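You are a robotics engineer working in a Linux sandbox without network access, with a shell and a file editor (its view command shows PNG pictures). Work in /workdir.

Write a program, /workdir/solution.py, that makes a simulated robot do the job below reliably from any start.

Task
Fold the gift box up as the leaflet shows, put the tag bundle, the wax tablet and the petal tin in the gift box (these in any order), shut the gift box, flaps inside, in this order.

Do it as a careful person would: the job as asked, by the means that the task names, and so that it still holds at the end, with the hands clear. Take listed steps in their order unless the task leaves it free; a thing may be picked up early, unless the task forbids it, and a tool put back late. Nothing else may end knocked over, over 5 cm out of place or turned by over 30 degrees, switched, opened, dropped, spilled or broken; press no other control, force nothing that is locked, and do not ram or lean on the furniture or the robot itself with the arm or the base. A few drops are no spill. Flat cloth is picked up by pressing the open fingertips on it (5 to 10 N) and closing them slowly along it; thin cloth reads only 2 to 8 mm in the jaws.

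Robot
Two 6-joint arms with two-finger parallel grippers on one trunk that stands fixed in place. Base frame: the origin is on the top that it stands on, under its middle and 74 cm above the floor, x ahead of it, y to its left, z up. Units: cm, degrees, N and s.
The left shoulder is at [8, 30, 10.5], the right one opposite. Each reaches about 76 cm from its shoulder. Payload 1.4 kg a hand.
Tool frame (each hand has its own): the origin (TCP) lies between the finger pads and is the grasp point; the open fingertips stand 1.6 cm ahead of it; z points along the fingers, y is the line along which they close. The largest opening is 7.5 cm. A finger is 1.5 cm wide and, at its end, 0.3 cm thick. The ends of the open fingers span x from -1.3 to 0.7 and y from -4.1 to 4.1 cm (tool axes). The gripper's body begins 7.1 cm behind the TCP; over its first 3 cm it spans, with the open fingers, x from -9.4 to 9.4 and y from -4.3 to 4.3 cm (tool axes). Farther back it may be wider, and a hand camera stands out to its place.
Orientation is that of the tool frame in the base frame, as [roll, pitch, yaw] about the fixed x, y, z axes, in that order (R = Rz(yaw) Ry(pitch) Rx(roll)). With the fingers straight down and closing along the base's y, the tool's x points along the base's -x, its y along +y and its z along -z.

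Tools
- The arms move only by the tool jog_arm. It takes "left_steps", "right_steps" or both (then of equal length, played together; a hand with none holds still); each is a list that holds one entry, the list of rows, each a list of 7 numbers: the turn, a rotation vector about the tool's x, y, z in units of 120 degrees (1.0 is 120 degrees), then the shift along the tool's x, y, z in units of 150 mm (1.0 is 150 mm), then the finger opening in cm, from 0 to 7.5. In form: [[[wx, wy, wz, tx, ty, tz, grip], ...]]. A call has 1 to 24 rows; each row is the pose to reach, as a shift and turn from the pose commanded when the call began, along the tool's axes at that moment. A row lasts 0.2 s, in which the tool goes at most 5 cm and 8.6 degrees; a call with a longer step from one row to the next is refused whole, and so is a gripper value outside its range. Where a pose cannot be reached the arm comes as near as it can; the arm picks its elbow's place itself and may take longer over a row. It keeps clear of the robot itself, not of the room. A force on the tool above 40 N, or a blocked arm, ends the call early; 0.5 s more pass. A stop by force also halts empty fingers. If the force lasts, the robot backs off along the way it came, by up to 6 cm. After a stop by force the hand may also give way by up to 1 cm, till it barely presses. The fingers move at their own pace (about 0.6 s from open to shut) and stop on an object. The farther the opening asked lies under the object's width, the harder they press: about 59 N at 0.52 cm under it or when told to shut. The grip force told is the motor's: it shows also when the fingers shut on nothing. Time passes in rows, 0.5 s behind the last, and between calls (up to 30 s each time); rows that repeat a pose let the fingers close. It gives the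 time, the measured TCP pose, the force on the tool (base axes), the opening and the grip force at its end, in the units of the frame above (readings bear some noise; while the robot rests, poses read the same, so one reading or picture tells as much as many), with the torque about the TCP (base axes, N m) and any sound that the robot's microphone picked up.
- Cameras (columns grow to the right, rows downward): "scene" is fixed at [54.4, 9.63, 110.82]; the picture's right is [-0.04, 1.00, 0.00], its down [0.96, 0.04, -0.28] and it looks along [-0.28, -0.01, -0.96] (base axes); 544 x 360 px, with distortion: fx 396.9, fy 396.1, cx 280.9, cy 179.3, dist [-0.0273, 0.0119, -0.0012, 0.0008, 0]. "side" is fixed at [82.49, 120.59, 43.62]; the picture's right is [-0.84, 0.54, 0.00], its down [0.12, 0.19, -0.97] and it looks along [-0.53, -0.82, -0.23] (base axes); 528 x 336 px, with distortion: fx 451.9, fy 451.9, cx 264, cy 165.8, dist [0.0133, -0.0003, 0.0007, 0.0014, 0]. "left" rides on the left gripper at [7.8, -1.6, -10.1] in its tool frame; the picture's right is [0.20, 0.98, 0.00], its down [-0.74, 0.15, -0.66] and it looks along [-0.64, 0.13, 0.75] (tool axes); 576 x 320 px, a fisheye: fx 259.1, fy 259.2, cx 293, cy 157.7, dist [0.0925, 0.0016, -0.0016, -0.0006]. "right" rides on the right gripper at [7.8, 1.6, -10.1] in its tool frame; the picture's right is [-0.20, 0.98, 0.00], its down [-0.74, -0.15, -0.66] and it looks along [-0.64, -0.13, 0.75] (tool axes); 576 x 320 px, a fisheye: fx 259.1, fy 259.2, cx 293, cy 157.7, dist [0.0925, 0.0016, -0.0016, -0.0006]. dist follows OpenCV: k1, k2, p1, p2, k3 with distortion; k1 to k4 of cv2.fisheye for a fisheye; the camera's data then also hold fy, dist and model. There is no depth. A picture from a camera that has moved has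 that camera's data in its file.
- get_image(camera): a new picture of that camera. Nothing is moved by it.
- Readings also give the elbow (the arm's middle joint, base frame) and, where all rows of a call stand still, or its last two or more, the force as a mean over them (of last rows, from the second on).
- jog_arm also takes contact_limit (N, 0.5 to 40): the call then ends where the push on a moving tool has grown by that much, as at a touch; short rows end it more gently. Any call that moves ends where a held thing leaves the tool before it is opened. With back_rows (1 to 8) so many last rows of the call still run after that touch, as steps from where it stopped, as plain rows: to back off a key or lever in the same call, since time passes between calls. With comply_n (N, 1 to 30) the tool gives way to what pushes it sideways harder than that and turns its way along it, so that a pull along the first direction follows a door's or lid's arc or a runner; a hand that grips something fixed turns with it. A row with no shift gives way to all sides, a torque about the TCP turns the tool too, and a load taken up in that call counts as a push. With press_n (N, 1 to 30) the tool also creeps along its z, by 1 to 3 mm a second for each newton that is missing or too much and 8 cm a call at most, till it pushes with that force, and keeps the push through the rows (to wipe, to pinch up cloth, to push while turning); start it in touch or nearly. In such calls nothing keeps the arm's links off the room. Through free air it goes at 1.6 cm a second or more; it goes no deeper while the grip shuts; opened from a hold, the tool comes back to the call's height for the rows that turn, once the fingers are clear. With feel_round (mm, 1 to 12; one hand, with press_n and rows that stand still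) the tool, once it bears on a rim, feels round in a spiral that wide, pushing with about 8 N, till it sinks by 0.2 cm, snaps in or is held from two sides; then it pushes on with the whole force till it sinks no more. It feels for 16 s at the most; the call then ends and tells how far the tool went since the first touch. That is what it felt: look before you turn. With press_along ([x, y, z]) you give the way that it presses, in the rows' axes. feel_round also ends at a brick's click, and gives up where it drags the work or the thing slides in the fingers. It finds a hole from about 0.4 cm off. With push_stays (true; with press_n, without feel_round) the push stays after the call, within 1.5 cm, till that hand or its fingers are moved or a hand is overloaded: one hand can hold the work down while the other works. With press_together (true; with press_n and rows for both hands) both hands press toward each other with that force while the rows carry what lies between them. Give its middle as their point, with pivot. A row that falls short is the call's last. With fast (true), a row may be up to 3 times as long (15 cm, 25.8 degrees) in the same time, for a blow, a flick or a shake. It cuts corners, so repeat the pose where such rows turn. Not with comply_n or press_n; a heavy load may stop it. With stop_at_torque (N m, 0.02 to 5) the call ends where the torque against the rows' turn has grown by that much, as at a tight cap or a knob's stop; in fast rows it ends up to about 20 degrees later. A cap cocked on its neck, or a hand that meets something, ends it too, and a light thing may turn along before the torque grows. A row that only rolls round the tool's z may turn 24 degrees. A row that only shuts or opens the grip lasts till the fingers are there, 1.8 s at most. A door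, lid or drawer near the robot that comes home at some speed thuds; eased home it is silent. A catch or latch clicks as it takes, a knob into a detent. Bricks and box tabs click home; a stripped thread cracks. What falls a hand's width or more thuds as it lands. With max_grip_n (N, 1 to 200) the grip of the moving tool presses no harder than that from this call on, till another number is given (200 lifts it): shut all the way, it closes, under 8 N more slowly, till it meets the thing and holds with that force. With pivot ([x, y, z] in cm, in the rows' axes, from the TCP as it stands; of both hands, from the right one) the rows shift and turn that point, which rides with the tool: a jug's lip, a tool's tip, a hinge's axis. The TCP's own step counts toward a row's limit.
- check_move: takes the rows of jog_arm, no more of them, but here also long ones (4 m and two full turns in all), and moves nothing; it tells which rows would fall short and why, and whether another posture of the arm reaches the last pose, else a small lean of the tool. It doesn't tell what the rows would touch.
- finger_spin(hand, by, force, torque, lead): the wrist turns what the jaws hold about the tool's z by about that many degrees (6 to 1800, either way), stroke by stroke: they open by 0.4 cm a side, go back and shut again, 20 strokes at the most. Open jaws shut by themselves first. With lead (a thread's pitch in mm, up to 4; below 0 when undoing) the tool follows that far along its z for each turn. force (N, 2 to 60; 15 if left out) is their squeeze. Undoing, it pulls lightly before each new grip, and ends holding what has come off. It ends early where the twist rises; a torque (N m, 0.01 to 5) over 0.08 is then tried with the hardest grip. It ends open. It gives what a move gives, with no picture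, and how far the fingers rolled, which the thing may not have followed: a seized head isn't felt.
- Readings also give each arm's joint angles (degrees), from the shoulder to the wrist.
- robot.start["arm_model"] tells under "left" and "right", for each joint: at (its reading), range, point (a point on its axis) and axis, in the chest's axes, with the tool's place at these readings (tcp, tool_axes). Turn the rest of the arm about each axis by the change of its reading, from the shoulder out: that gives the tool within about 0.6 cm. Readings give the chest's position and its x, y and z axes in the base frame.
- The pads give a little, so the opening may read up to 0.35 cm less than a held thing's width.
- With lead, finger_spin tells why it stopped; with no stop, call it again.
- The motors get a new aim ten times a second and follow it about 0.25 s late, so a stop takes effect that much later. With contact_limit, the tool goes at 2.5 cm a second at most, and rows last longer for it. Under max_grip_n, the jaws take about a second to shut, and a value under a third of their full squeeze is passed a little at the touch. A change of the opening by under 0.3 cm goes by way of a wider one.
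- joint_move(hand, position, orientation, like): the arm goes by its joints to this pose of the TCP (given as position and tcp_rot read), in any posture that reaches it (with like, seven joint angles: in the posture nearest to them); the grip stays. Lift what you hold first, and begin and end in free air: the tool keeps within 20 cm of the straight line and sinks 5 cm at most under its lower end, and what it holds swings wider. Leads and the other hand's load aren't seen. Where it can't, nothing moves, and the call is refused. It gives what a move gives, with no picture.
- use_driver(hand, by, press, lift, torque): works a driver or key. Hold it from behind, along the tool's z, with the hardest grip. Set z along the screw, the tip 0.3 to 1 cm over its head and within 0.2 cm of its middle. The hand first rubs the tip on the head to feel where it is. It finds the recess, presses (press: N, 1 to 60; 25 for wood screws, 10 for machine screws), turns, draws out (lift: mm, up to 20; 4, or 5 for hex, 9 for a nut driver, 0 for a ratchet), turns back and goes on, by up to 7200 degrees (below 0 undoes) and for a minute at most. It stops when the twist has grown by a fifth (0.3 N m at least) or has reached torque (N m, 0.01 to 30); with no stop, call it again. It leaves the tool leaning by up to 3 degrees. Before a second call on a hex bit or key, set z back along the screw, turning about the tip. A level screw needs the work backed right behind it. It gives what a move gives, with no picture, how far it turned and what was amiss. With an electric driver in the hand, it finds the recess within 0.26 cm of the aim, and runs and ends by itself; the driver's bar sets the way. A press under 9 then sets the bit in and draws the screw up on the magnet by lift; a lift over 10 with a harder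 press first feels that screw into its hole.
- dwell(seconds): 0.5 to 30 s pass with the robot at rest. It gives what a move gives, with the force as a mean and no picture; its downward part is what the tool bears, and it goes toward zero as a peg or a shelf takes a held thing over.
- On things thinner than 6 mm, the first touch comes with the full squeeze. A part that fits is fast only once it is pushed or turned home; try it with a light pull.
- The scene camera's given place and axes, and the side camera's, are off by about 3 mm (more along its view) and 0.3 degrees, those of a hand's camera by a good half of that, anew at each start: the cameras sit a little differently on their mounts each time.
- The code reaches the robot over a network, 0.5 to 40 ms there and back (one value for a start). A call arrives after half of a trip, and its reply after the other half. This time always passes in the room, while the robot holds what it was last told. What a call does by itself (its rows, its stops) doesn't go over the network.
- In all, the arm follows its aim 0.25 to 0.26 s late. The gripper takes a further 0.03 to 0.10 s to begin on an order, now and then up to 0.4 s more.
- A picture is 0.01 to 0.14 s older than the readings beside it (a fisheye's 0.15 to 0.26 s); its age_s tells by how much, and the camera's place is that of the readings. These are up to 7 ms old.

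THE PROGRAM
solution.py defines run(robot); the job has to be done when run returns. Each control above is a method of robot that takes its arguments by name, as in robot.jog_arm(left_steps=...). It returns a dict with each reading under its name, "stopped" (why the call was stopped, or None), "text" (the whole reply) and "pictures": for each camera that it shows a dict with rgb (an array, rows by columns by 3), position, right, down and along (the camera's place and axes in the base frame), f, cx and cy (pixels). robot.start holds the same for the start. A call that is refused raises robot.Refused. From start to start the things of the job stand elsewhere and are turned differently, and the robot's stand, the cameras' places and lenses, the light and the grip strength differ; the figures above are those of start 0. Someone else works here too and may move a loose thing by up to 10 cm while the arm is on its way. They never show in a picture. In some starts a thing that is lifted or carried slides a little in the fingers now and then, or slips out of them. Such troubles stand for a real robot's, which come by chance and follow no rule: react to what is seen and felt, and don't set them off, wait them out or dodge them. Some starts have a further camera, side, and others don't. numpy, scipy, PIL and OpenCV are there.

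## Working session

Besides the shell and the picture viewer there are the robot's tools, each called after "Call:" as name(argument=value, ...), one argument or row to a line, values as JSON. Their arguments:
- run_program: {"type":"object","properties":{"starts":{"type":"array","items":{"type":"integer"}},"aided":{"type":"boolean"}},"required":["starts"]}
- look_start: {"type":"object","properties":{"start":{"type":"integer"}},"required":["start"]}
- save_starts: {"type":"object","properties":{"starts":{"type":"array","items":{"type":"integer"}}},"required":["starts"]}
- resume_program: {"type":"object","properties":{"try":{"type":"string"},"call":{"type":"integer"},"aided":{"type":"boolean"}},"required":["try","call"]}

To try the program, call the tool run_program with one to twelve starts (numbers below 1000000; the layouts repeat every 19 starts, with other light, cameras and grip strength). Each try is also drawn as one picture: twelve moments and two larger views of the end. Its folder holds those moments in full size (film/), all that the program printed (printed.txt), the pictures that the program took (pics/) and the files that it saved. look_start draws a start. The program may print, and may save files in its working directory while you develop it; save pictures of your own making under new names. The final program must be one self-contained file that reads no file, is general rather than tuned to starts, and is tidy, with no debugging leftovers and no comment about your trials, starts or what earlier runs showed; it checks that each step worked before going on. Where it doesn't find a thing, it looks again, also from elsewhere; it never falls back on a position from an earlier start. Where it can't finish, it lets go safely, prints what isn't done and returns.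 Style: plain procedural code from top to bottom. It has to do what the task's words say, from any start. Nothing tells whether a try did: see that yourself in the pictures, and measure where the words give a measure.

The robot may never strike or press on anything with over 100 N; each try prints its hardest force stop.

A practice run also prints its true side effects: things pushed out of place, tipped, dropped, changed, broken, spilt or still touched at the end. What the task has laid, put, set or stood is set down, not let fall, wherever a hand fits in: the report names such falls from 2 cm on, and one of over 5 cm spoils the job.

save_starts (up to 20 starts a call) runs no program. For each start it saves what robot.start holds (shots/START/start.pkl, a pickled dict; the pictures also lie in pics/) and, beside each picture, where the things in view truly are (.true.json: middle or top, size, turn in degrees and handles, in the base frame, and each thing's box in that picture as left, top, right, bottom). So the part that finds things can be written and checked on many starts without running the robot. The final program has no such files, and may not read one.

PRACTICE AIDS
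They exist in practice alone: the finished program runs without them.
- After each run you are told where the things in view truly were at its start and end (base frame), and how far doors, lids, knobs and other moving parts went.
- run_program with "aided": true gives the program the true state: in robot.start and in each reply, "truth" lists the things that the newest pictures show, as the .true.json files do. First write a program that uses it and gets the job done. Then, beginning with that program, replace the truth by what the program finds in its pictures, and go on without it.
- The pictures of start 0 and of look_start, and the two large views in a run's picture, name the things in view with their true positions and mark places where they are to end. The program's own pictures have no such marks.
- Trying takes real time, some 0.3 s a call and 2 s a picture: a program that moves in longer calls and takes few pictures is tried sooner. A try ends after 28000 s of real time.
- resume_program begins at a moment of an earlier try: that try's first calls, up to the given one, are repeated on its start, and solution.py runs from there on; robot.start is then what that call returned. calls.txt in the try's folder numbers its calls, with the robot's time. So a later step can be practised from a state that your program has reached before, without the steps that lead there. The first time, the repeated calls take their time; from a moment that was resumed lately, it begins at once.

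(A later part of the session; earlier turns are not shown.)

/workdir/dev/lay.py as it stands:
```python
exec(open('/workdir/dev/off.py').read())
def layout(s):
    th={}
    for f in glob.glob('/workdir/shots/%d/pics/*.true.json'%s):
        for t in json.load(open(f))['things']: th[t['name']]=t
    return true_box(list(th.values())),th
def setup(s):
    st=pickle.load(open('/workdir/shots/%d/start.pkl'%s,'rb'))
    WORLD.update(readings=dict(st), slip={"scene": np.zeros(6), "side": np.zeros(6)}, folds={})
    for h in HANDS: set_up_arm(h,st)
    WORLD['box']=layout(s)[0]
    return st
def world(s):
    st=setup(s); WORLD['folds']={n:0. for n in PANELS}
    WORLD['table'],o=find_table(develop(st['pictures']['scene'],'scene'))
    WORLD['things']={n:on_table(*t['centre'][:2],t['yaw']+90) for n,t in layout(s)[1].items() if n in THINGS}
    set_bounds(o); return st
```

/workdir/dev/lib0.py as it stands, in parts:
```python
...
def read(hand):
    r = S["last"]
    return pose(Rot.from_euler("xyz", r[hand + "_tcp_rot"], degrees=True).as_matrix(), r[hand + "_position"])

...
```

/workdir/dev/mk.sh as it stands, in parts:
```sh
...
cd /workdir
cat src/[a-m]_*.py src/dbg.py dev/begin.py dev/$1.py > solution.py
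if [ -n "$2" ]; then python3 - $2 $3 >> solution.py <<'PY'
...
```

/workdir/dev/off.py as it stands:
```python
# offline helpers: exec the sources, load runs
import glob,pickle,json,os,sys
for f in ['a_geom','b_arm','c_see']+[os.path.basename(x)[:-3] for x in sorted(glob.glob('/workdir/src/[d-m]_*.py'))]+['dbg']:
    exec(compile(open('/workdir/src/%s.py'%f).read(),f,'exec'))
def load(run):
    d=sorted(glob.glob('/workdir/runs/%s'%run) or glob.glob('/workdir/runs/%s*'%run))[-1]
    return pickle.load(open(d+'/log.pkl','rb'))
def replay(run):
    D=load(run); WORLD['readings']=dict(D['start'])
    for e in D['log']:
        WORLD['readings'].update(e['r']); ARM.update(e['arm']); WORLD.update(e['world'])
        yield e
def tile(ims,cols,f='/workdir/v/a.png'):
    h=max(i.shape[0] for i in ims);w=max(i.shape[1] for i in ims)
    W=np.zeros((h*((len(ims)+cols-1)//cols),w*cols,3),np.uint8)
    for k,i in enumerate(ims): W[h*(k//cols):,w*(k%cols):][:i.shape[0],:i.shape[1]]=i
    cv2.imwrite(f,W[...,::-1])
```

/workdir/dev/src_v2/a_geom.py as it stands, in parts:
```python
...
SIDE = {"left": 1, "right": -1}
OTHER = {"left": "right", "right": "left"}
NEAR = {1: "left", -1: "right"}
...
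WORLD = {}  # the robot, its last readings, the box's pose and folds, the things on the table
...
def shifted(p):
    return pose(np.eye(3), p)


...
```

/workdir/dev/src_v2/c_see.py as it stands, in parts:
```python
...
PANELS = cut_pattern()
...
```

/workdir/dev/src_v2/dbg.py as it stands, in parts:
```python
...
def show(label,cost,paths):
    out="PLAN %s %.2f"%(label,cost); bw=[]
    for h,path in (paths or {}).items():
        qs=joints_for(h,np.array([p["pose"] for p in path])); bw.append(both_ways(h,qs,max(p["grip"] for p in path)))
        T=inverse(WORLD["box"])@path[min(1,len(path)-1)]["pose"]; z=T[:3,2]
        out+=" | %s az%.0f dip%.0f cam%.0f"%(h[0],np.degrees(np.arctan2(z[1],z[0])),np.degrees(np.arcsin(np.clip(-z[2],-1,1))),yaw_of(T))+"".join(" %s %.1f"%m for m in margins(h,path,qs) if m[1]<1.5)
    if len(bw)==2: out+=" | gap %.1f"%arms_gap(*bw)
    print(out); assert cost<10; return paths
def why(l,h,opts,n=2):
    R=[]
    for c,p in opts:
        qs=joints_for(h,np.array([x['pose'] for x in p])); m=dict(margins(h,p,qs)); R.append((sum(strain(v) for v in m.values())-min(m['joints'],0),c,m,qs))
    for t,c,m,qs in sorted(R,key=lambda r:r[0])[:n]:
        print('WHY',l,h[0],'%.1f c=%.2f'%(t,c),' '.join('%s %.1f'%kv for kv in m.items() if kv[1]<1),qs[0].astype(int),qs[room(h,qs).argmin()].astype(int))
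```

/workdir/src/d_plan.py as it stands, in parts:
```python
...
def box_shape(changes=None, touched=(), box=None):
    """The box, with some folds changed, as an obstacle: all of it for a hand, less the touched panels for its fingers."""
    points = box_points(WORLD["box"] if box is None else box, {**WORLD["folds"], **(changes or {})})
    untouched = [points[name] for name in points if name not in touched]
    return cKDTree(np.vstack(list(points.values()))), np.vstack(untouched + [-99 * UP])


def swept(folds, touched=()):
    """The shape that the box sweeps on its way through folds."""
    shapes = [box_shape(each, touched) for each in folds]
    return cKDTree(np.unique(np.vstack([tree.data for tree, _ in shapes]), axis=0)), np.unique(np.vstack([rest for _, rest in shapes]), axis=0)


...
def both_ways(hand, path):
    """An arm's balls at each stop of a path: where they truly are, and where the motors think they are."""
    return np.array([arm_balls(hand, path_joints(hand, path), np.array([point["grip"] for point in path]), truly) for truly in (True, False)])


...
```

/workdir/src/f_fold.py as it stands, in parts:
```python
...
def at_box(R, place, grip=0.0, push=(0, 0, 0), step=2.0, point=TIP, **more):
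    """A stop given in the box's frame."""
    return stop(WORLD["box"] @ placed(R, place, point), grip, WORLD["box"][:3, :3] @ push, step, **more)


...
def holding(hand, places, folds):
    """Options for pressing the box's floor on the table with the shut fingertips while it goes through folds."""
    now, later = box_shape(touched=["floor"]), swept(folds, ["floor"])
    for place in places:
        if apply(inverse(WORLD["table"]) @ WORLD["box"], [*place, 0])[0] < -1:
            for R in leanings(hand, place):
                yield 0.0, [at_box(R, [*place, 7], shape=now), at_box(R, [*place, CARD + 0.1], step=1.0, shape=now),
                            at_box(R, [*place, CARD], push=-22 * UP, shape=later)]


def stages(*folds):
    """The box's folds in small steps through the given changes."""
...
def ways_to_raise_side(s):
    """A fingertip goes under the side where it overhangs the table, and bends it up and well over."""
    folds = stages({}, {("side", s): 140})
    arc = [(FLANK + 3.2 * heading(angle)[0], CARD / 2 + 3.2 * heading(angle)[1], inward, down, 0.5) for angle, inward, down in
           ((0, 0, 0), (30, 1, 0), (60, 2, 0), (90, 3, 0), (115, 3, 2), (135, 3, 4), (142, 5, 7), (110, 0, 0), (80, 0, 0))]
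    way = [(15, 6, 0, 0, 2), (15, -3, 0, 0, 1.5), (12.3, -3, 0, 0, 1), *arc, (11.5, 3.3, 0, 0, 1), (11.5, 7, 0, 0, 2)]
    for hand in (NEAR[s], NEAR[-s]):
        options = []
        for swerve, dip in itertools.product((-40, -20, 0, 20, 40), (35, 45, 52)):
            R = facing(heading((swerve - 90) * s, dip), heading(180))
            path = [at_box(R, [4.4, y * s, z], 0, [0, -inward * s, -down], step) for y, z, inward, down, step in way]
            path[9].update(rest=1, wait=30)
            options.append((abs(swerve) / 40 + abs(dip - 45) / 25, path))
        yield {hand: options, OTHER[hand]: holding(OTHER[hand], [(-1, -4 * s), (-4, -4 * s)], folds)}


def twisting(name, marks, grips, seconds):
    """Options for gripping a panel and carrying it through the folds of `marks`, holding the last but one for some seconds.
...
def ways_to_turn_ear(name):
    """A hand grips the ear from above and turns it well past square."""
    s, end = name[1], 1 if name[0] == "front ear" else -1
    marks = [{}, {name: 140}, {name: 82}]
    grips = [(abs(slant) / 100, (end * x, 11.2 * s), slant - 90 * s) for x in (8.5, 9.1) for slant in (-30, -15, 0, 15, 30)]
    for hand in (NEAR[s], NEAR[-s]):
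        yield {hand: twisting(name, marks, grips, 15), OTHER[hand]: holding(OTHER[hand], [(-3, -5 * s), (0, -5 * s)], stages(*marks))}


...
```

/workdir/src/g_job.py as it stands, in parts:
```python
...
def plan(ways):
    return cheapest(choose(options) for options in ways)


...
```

View /workdir/v/a.png

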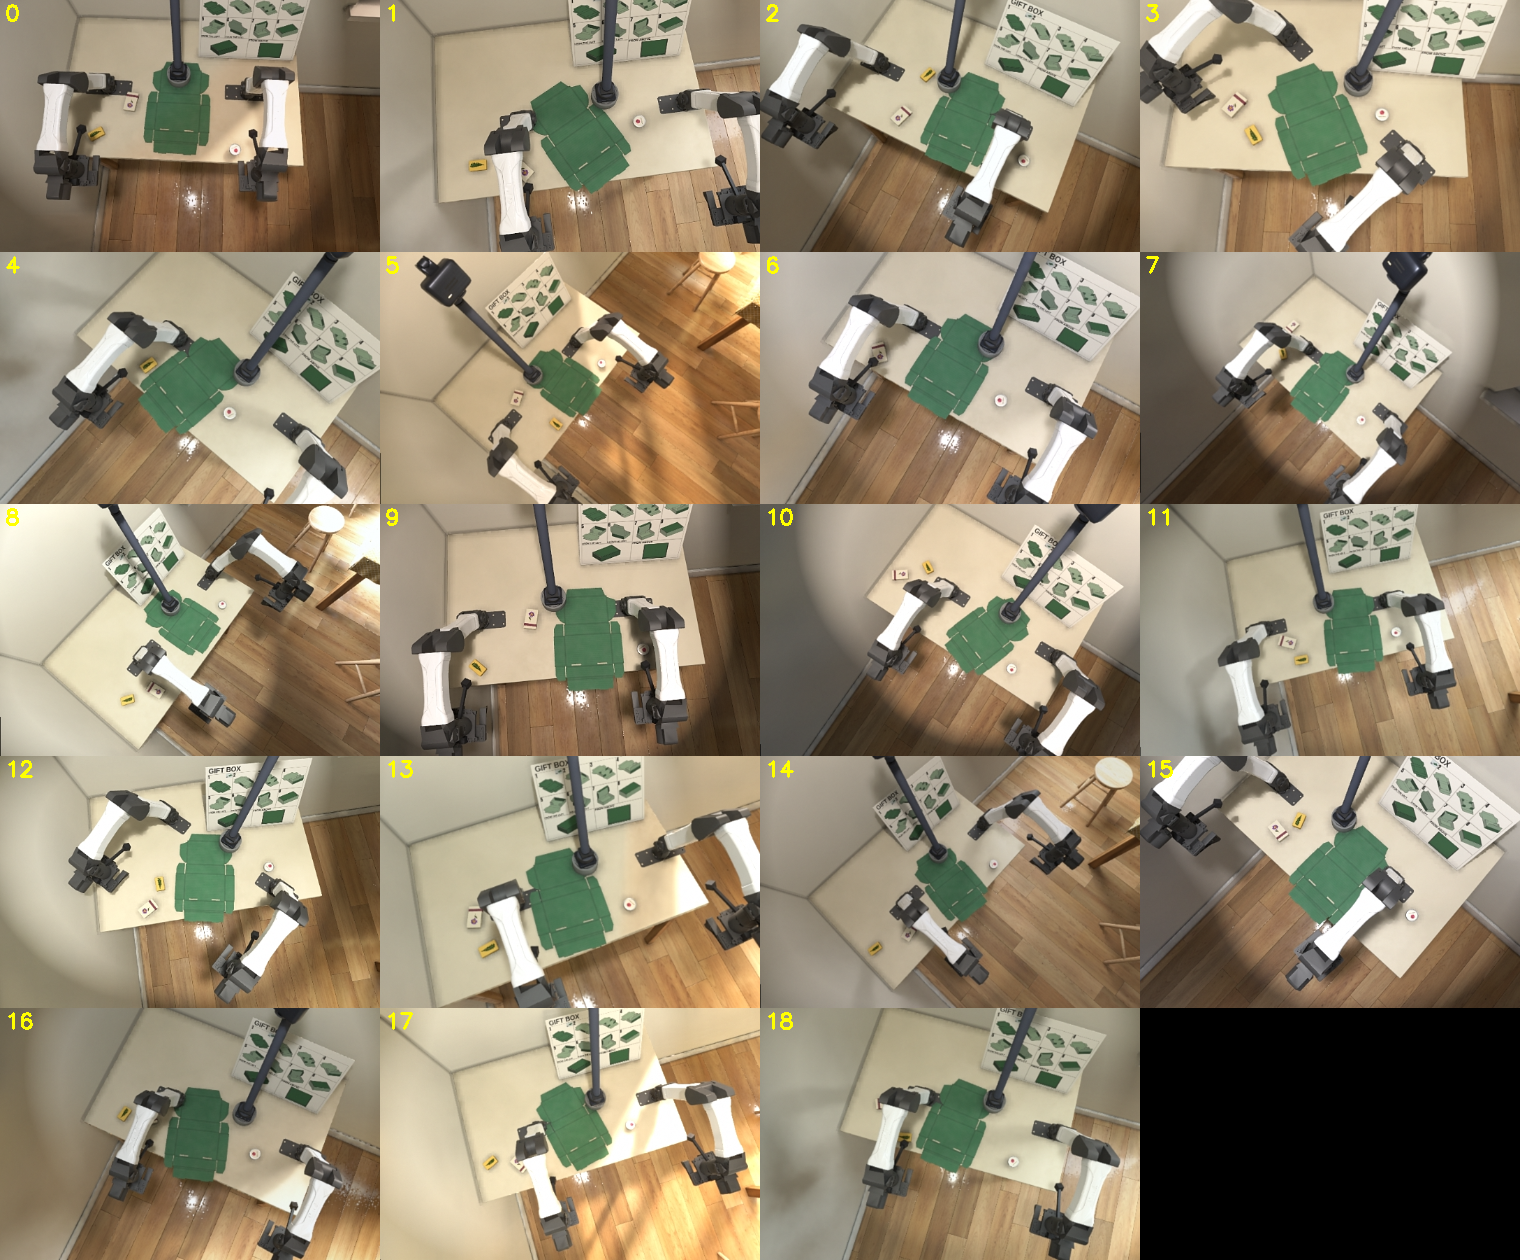

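```bash
cd /workdir && python3 - <<'E'
s=open('src/dbg.py').read()
s=s.replace('''bw.append(both_ways(h,qs,max(p["grip"] for p in path)))''','''bw.append(both_ways(h,path))''').replace("print(out); assert cost<10; return paths","print(out); return paths")
open('src/dbg.py','w').write(s)
E
cat > dev/t.py <<'E'
exec(open('dev/lay.py').read())
world(5); WORLD['things']={}
WORLD['box']=WORLD['table']@shifted([-2,0,0]); WORLD['folds']={n:0. for n in PANELS}
for e in TRAY[:6]:
    c,p=plan(e['ways']()); show(str(e['result']),c,p)
    if c>10:
        o=next(e['ways']())
        for h in o: why('',h,list(o[h]),3)
    WORLD['folds'].update(e['result'])
E
python3 dev/t.py; grep -n "ear" dev/src_v2/f_*.py | head -30
```

```text
PLAN {('side', 1): 83} 0.22 | l az-90 dip45 cam180 | r az90 dip62 cam-90 | gap 9.6
PLAN {('side', -1): 83} 0.24 | r az90 dip45 cam180 | l az-50 dip75 cam84 | gap 7.7
PLAN {('front ear', 1): 81} 0.90 | l az-90 dip83 cam-180 | r az11 dip62 cam143 | gap 4.1
PLAN {('back ear', 1): 81} 13.00 | l az-24 dip73 cam2 joints 1.1 | r az127 dip62 cam-161 palm 1.1 fingers 1.4 | gap 0.2
WHY  l 0.4 c=0.15  [  77  -20  136   54  103 -102] [  74  -15  143   41  102 -105]
WHY  l 0.5 c=0.15  [  75  -20  136   54  102 -104] [  72  -14  142   41  102 -107]
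WHY  l 11.6 c=0.30 joints -0.1 [ 91 -17 141  49 120 -88] [ 67  33  79  87 102 -28]
WHY  r 0.1 c=0.00  [ 52   8 105  51  91 -39] [ 52   8 105  51  91 -39]
WHY  r 0.1 c=0.00  [ 56   3 109  51  91 -39] [ 56   3 109  51  91 -39]
WHY  r 0.1 c=0.00  [ 50   7 105  56  80 -39] [ 50   7 105  56  80 -39]
PLAN {('front ear', -1): 81} 1.19 | r az90 dip83 cam180 | l az-11 dip75 cam-145 fingers 1.5 | gap 2.3
PLAN {('back ear', -1): 81} 23.60 | l az12 dip59 cam176 joints 1.1 | r az100 dip62 cam-161 | gap -4.1
WHY  r 13.4 c=0.00 joints -0.5 walls 0.1 [  59  -15  128   61   86 -119] [  59  -15  128   61   86 -119]
WHY  r 21.1 c=0.15 joints -2.1 fingers 0.8 [  48   -4  119   71   74 -133] [  48   -4  119   71   74 -133]
WHY  r 22.8 c=0.15 joints -2.3 fingers 0.3 [  47   -4  118   71   74 -134] [  47   -4  118   71   74 -134]
WHY  l 0.1 c=0.00  [ 46  11 100  56  80 -39] [ 46  11 100  56  80 -39]
WHY  l 0.1 c=0.00  [ 47  11 100  56  99  39] [ 47  11 100  56  99  39]
WHY  l 0.1 c=0.00  [ 52  14  97  57 100   0] [ 52  14  97  57 100   0]
```

```bash
cd /workdir && python3 - <<'E'
s=open('src/f_fold.py').read()
s=s.replace('''    marks = [{}, {name: 140}, {name: 82}]
    grips = [(abs(slant) / 100, (end * x, 11.2 * s), slant - 90 * s) for x in (8.5, 9.1) for slant in (-30, -15, 0, 15, 30)]
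    for hand in (NEAR[s], NEAR[-s]):
        yield {hand: twisting(name, marks, grips, 15), OTHER[hand]: holding(OTHER[hand], [(-3, -5 * s), (0, -5 * s)], stages(*marks))}
''','''    for first, hand in itertools.product((0, 22), (NEAR[s], NEAR[-s])):
        marks = [{name: max(first, WORLD["folds"][name])}, {name: 140}, {name: 82}]
        grips = [((first + abs(slant)) / 100, (end * x, 11.2 * s), slant - 90 * s) for x in (8.5, 9.1) for slant in range(-45, 46, 15)]
        places = [(x, -5.5 * s) for x in (0, -3, -9, -15)]
        yield {hand: twisting(name, marks, grips, 15), OTHER[hand]: holding(OTHER[hand], places, stages(*marks))}
''')
s=s.replace('''    """Options for pressing the box's floor on the table with the shut fingertips while it goes through folds."""
    now, later = box_shape(touched=["floor"]), swept(folds, ["floor"])
''','''    """Options for pressing the card on the table with the shut fingertips while the box goes through folds."""
    flat = ["floor"] + ["back", "lid"] * (WORLD["folds"]["back"] < 10)
    now, later = box_shape(touched=flat), swept(folds, flat)
''')
open('src/f_fold.py','w').write(s)
E
cat > dev/t.py <<'E'
exec(open('dev/lay.py').read())
for s,y in ((5,0),(3,-14)):
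  world(s); WORLD['things']={}
  WORLD['box']=WORLD['table']@shifted([-2,y,0]); WORLD['folds']={n:0. for n in PANELS}; print(WORLD['box'][:2,3])
  for e in TRAY+BACK:
    t=time.time(); c,p=plan(e['ways']()); show(str(e['result'])[:20]+' %.1fs'%(time.time()-t),c,p)
    if c>10:
        o=next(e['ways']())
        for h in o: why('',h,list(o[h]),3)
    WORLD['folds'].update(e['result'])
E
python3 dev/t.py
```

```text
[29.17 -0.03]
PLAN {('side', 1): 83} 0.6s 0.22 | l az-90 dip45 cam180 | r az90 dip62 cam-90 | gap 9.6
PLAN {('side', -1): 83} 0.6s 0.22 | r az90 dip45 cam180 | l az-54 dip75 cam80 | gap 9.0
PLAN {('front ear', 1): 8 0.9s 0.53 | l az-90 dip83 cam-180 | r az32 dip75 cam-148 | gap 6.1
PLAN {('back ear', 1): 81 4.2s 1.15 | l az-90 dip83 cam22 | r az87 dip75 cam-174 | gap 2.5
PLAN {('front ear', -1):  0.9s 0.50 | r az90 dip83 cam180 | l az-72 dip75 cam108 | gap 6.1
PLAN {('back ear', -1): 8 2.8s 0.92 | r az90 dip83 cam-22 | l az-112 dip62 cam20 | gap 4.4
PLAN {'front': 52} 0.6s 0.14 | r az90 dip40 cam180 | l az-49 dip75 cam85 | gap 7.8
PLAN {'top': 47, 'inner': 1.0s 2.16 | l az-90 dip45 cam90 joints 1.0 palm 0.7 fingers 0.7 | r az9 dip62 cam-171 | gap 4.4
PLAN {'front': 89, 'top': 0.8s 1.56 | r az90 dip66 cam-90 palm 0.5 | l az-14 dip62 cam85 | gap 3.5
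PLAN {'back': 48, 'lid':  0.2s 1.71 | l az-90 dip75 cam90 joints 0.9 | r az2 dip70 cam180 joints 1.2 | gap 17.5
[30.39 10.48]
PLAN {('side', 1): 83} 0.6s 1.24 | l az-90 dip52 cam-180 joints 0.8 itself 1.2 | r az10 dip62 cam-170 | gap 9.9
PLAN {('side', -1): 83} 0.0s inf
WHY  r 11.2 c=1.28 table -0.2 [29 46 55 59 55 -3] [29 46 55 59 55 -3]
WHY  r 12.6 c=1.00 table -0.9 [27 43 64 50 49  0] [27 43 64 50 49  0]
WHY  r 18.1 c=1.40 table -2.1 [24 41 74 38 39  5] [24 41 74 38 39  5]
WHY  l 0.1 c=0.00  [ 45  -4 117  52  89   0] [ 45  -4 117  52  89   0]
WHY  l 0.1 c=0.00  [ 39  -4 117  52  89   0] [ 39  -4 117  52  89   0]
WHY  l 0.1 c=0.00  [ 46   0 113  56 100   1] [ 46   0 113  56 100   1]
PLAN {('front ear', 1): 8 1.1s 0.37 | l az-90 dip83 cam-180 | r az11 dip75 cam-169 | gap 6.1
PLAN {('back ear', 1): 81 1.0s 0.44 | l az-90 dip83 cam0 | r az51 dip62 cam150 | gap 5.5
PLAN {('front ear', -1):  0.1s inf
WHY  r 113.9 c=0.45 joints -13.0 table -7.1 itself -0.9 palm -1.4 fingers -1.4 [44 24 97 12 84  4] [  37  131  -99  169   40 -116]
WHY  r 114.1 c=0.45 joints -13.0 table -7.1 itself -0.9 palm -1.4 fingers -1.5 [44 23 99 11 84  4] [ 37 129 -99 152  38 -89]
WHY  r 116.0 c=0.30 joints -13.0 table -5.4 itself -0.9 palm -2.3 fingers -0.0 [44 38 66 44 83  2] [ 42 126 -99 149  53 -80]
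WHY  l 0.1 c=0.00  [ 69  -2 115  52  89   0] [ 69  -2 115  52  89   0]
WHY  l 0.1 c=0.00  [ 62   1 112  56  79   0] [ 62   1 112  56  79   0]
WHY  l 0.1 c=0.00  [ 62  -4 118  51  88  38] [ 62  -4 118  51  88  38]
PLAN {('back ear', -1): 8 1.5s 2.01 | l az5 dip76 cam156 joints 0.6 fingers 0.9 | r az-51 dip62 cam-123 | gap 3.3
PLAN {'front': 52} 0.5s 0.31 | l az-90 dip40 cam-180 | r az9 dip75 cam-90 | gap 6.1
PLAN {'top': 47, 'inner': 2.2s 2.16 | l az-90 dip60 cam90 fingers 1.0 | r az7 dip62 cam-173 | gap 1.5
PLAN {'front': 89, 'top': 0.8s 1.05 | l az-90 dip78 cam90 palm 1.2 | r az12 dip62 cam-86 | gap 3.3
PLAN {'back': 48, 'lid':  0.2s 2.05 | l az-90 dip45 cam90 joints 0.2 | r az-43 dip70 cam134 | gap 24.7
```

```bash
cd /workdir && python3 - <<'E'
s=open('src/f_fold.py').read()
s=s.replace('''        places = [(x, -5.5 * s) for x in (0, -3, -9, -15)]
''','''        places = [(x, -5.5 * SIDE[hand]) for x in (0, -3, -9, -15)]
''')
s=s.replace('''    way = [(15, 6, 0, 0, 2), (15, -3, 0, 0, 1.5), (12.3, -3, 0, 0, 1), *arc,''','''    way = [(15, 6, 0, 0, 2), (15, -2.8, 0, 0, 1.5), (12.3, -2.8, 0, 0, 1), *arc,''')
s=s.replace('''            path = [at_box(R, [4.4, y * s, z], 0,''','''            path = [at_box(R, [4.4 + min(z, 0) * R[0, 2] / R[2, 2], y * s, z], 0,''')
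open('src/f_fold.py','w').write(s)
E
cat > dev/t.py <<'E'
exec(open('dev/lay.py').read())
for s,ys in ((3,(-24,-20,-17,-14,-11,-8)),(0,(-4,0,4)),(5,(-8,-4,4,8))):
  world(s); WORLD['things']={}
  for y in ys:
    WORLD['box']=WORLD['table']@shifted([-2,y,0]); WORLD['folds']={n:0. for n in PANELS}; out=[]; t=time.time()
    for e in TRAY+BACK:
        c,p=plan(e['ways']()); out.append('%.1f%s'%(c,next(iter(p))[0] if p else '')); WORLD['folds'].update(e['result'])
    print(s,y,WORLD['box'][:2,3],*out,'%.0fs'%(time.time()-t),flush=True)
E
python3 dev/t.py
```

```text
3 -24 [37.44  3.39] 0.6l inf 0.4l 0.4l inf inf 0.2l 1.7l 1.5l 1.2l 5s
3 -20 [34.62  6.23] 0.8l 1.5r 0.4l 0.4l inf 16.2l 0.2l 1.8l 1.2l 1.5l 7s
3 -17 [32.5   8.35] 0.9l 1.5r 0.4l 0.4l inf 15.0l 0.2l 2.1l 1.1l 1.7l 7s
3 -14 [30.39 10.48] 1.2l 1.5r 0.4l 0.4l inf 14.5l 0.3l 2.2l 1.0l 2.1l 8s
3 -11 [28.27 12.61] inf 1.5r 0.4l 0.5l 1.6l 14.1l 0.4l 2.6l 1.1l 2.4l 10s
3 -8 [26.16 14.74] inf 1.5r 0.5l 1.0l 1.4l 14.2l 0.6l 3.0l 1.1l 2.6l 11s
0 -4 [34.1  -3.96] 0.2l 0.3r 0.9l 2.0l 0.6r 1.2r 0.2r 1.8l 1.8r 1.2l 8s
0 0 [34.1   0.04] 0.2l 0.2r 0.6l 1.0l 0.6r 0.9r 0.2l 1.9l 2.0l 1.2l 11s
0 4 [34.09  4.04] 0.2l 0.2r 0.6l 1.2l 0.9r 1.7r 0.2l 2.0l 1.7l 1.3l 8s
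5 -8 [29.16 -8.03] 0.2l 1.0r 0.9l 1.4l 0.7r 23.2l 0.3r 2.1l 1.4r 1.7l 8s
5 -4 [29.16 -4.03] 0.2l 0.3r 0.6l 1.6l 0.5r 15.1r 0.2r 1.9l 1.5r 1.5l 10s
5 4 [29.17  3.97] 0.2l 0.2r 0.5l 1.2l 0.5r 1.3r 0.2l 1.9r 1.5l 1.9l 12s
5 8 [29.18  7.97] 0.3l 0.2r 0.7l 1.2l 0.7r 1.2r 0.2l 1.9r 1.4l 1.7l 11s
```

```bash
cd /workdir && python3 - <<'E'
s=open('src/f_fold.py').read()
s=s.replace('''        places = [(x, -5.5 * SIDE[hand]) for x in (0, -3, -9, -15)]
''','''        places = [(x, y * SIDE[hand]) for x, y in ((0, -5.5), (-3, -5.5), (-9, -5.5), (-15, -5.5), (-19, 0))]
''')
open('src/f_fold.py','w').write(s)
E
cat > dev/t.py <<'E'
exec(open('dev/lay.py').read())
for s,y in ((3,-11),(3,-13)):
  world(s); WORLD['things']={}
  WORLD['box']=WORLD['table']@shifted([-2,y,0]); WORLD['folds']={n:0. for n in PANELS}; print(WORLD['box'][:2,3])
  for e in TRAY[:6]:
    t=time.time(); c,p=plan(e['ways']()); show(str(e['result'])[:20]+' %.1fs'%(time.time()-t),c,p)
    if c>10:
      for o in list(e['ways']())[:2]:
        for h in list(o)[:1]: why('',h,list(o[h]),2)
    WORLD['folds'].update(e['result'])
E
python3 dev/t.py
```

```text
[28.27 12.61]
PLAN {('side', 1): 83} 0.0s inf
WHY  l 11.4 c=1.28 itself -0.2 [-29  -5 135  68  55   3] [-29  -5 135  68  55   3]
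WHY  l 12.0 c=0.28 joints 0.8 itself -0.4 [-36 -34 148  59  52  10] [-24 -22 166  21  54  24]
WHY  r 84.2 c=0.00 joints -13.0 table -7.6 itself -0.0 [ 82 133 -99 178 124  47] [ 80 140 -99 171 124  45]
WHY  r 84.8 c=0.28 joints -13.0 table -8.7 itself -0.5 [ 81 131 -99 174 119  43] [ 79 138 -99 166 120  41]
PLAN {('side', -1): 83} 0.5s 1.51 | r az50 dip45 cam163 table 1.1 | l az-51 dip75 cam129 | gap 5.5
PLAN {('front ear', 1): 8 1.1s 0.39 | l az-90 dip83 cam-180 | r az16 dip75 cam-164 | gap 6.2
PLAN {('back ear', 1): 81 1.1s 0.53 | l az-90 dip83 cam0 | r az56 dip62 cam155 | gap 5.5
PLAN {('front ear', -1):  1.1s 1.57 | l az175 dip76 cam24 joints 0.4 fingers 0.9 | r az16 dip75 cam-84 | gap 5.9
PLAN {('back ear', -1): 8 3.0s 2.28 | l az5 dip76 cam156 joints 1.1 fingers 0.9 | r az-52 dip62 cam-124 itself 1.3 | gap 1.7
[29.68 11.19]
PLAN {('side', 1): 83} 0.6s 1.45 | l az-90 dip52 cam-180 joints 0.8 itself 0.6 | r az11 dip62 cam-169 | gap 9.9
PLAN {('side', -1): 83} 0.6s 1.51 | r az50 dip45 cam163 table 1.1 | l az-91 dip75 cam89 | gap 5.5
PLAN {('front ear', 1): 8 1.1s 0.37 | l az-90 dip83 cam-180 | r az13 dip75 cam-167 | gap 6.1
PLAN {('back ear', 1): 81 1.2s 0.46 | l az-90 dip83 cam0 | r az53 dip62 cam152 | gap 5.5
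PLAN {('front ear', -1):  1.1s 1.86 | l az175 dip76 cam24 joints 0.1 fingers 0.9 | r az13 dip75 cam-87 | gap 5.6
PLAN {('back ear', -1): 8 1.7s 2.27 | l az5 dip76 cam156 joints 0.8 fingers 0.9 | r az-55 dip62 cam-127 | gap 1.7
```

```bash
cd /workdir && python3 - <<'E'
exec(open('dev/off.py').read())
for r in ('028','030'):
    L=list(load(r)['log']); print(r,[(e['n'],np.round(e['world']['box'][:2,3],1).tolist()) for e in L[::max(1,len(L)//4)]])
e=[e for e in L if e['r'].get('truth')][-1]
print(e['r']['text'][:600]); print([k for k in e['r']])
for t in e['r']['truth']:
    if t['name'] in THINGS or t['name']=='gift box': print(t)
print(sum(1 for e in L if 'truth' in e['r']),len(L),sum(1 for e in L if e['r'].get('pictures')))
E
cat dev/src_v2/d_plan.py | sed -n '/def start_together/,$p' | head -60; grep -n "def let_go" -A12 dev/src_v2/*.py | head -30
```

```text
028 [(196, [33.8, -0.9]), (203, [33.8, -0.9]), (210, [33.8, -0.9]), (217, [33.8, -0.9])]
030 [(266, [32.8, 0.1]), (272, [32.8, 0.1]), (278, [28.4, -0.0]), (284, [28.4, -0.0]), (290, [28.5, -0.2])]
taken
['stopped', 'text', 'taken', 'truth', 'pictures']
{'name': 'gift box', 'centre': [28.5, -0.2, 0.2], 'size': [18.3, 12.5, 0.3], 'yaw': 90.0, 'tilt': 0, 'foot_top_z': [0.0, 0.3]}
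{'name': 'tag bundle', 'centre': [12.6, -19.4, 0.8], 'size': [4.8, 8.0, 1.6], 'yaw': -97.0, 'tilt': 0, 'foot_top_z': [0.0, 1.6]}
{'name': 'wax tablet', 'centre': [27.2, -32.1, 0.8], 'size': [3.8, 6.2, 1.6], 'yaw': 33.0, 'tilt': 0, 'foot_top_z': [0.0, 1.6]}
{'name': 'petal tin', 'centre': [31.2, 24.4, 0.9], 'size': [4.6, 4.6, 1.7], 'yaw': -63.0, 'tilt': 0, 'foot_top_z': [0.0, 1.7]}
26 26 5
dev/src_v2/f_fold.py:34:def let_go(hand, path):
dev/src_v2/f_fold.py-35-    follow({hand: [dict(path[-1], push=np.zeros(3)), path[0]]})
dev/src_v2/f_fold.py-36-
dev/src_v2/f_fold.py-37-
dev/src_v2/f_fold.py-38-def start_together(paths):
dev/src_v2/f_fold.py-39-    """Bring the second hand to its hold and then the first to the start of its path."""
dev/src_v2/f_fold.py-40-    worker, holder = paths
dev/src_v2/f_fold.py-41-    rest = resting(worker)[0][1][0]
dev/src_v2/f_fold.py-42-    goal = both_ways(holder, joints_for(holder, np.array([point["pose"] for point in paths[holder]])), WIDE)
dev/src_v2/f_fold.py-43-    if arms_gap(both_ways(worker, ARM[worker]["aim"], ARM[worker]["grip"]), goal) < 5:
dev/src_v2/f_fold.py-44-        reach(worker, rest)
dev/src_v2/f_fold.py-45-    reach(holder, paths[holder][0])
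dev/src_v2/f_fold.py-46-    if paths[holder][1:]:
```

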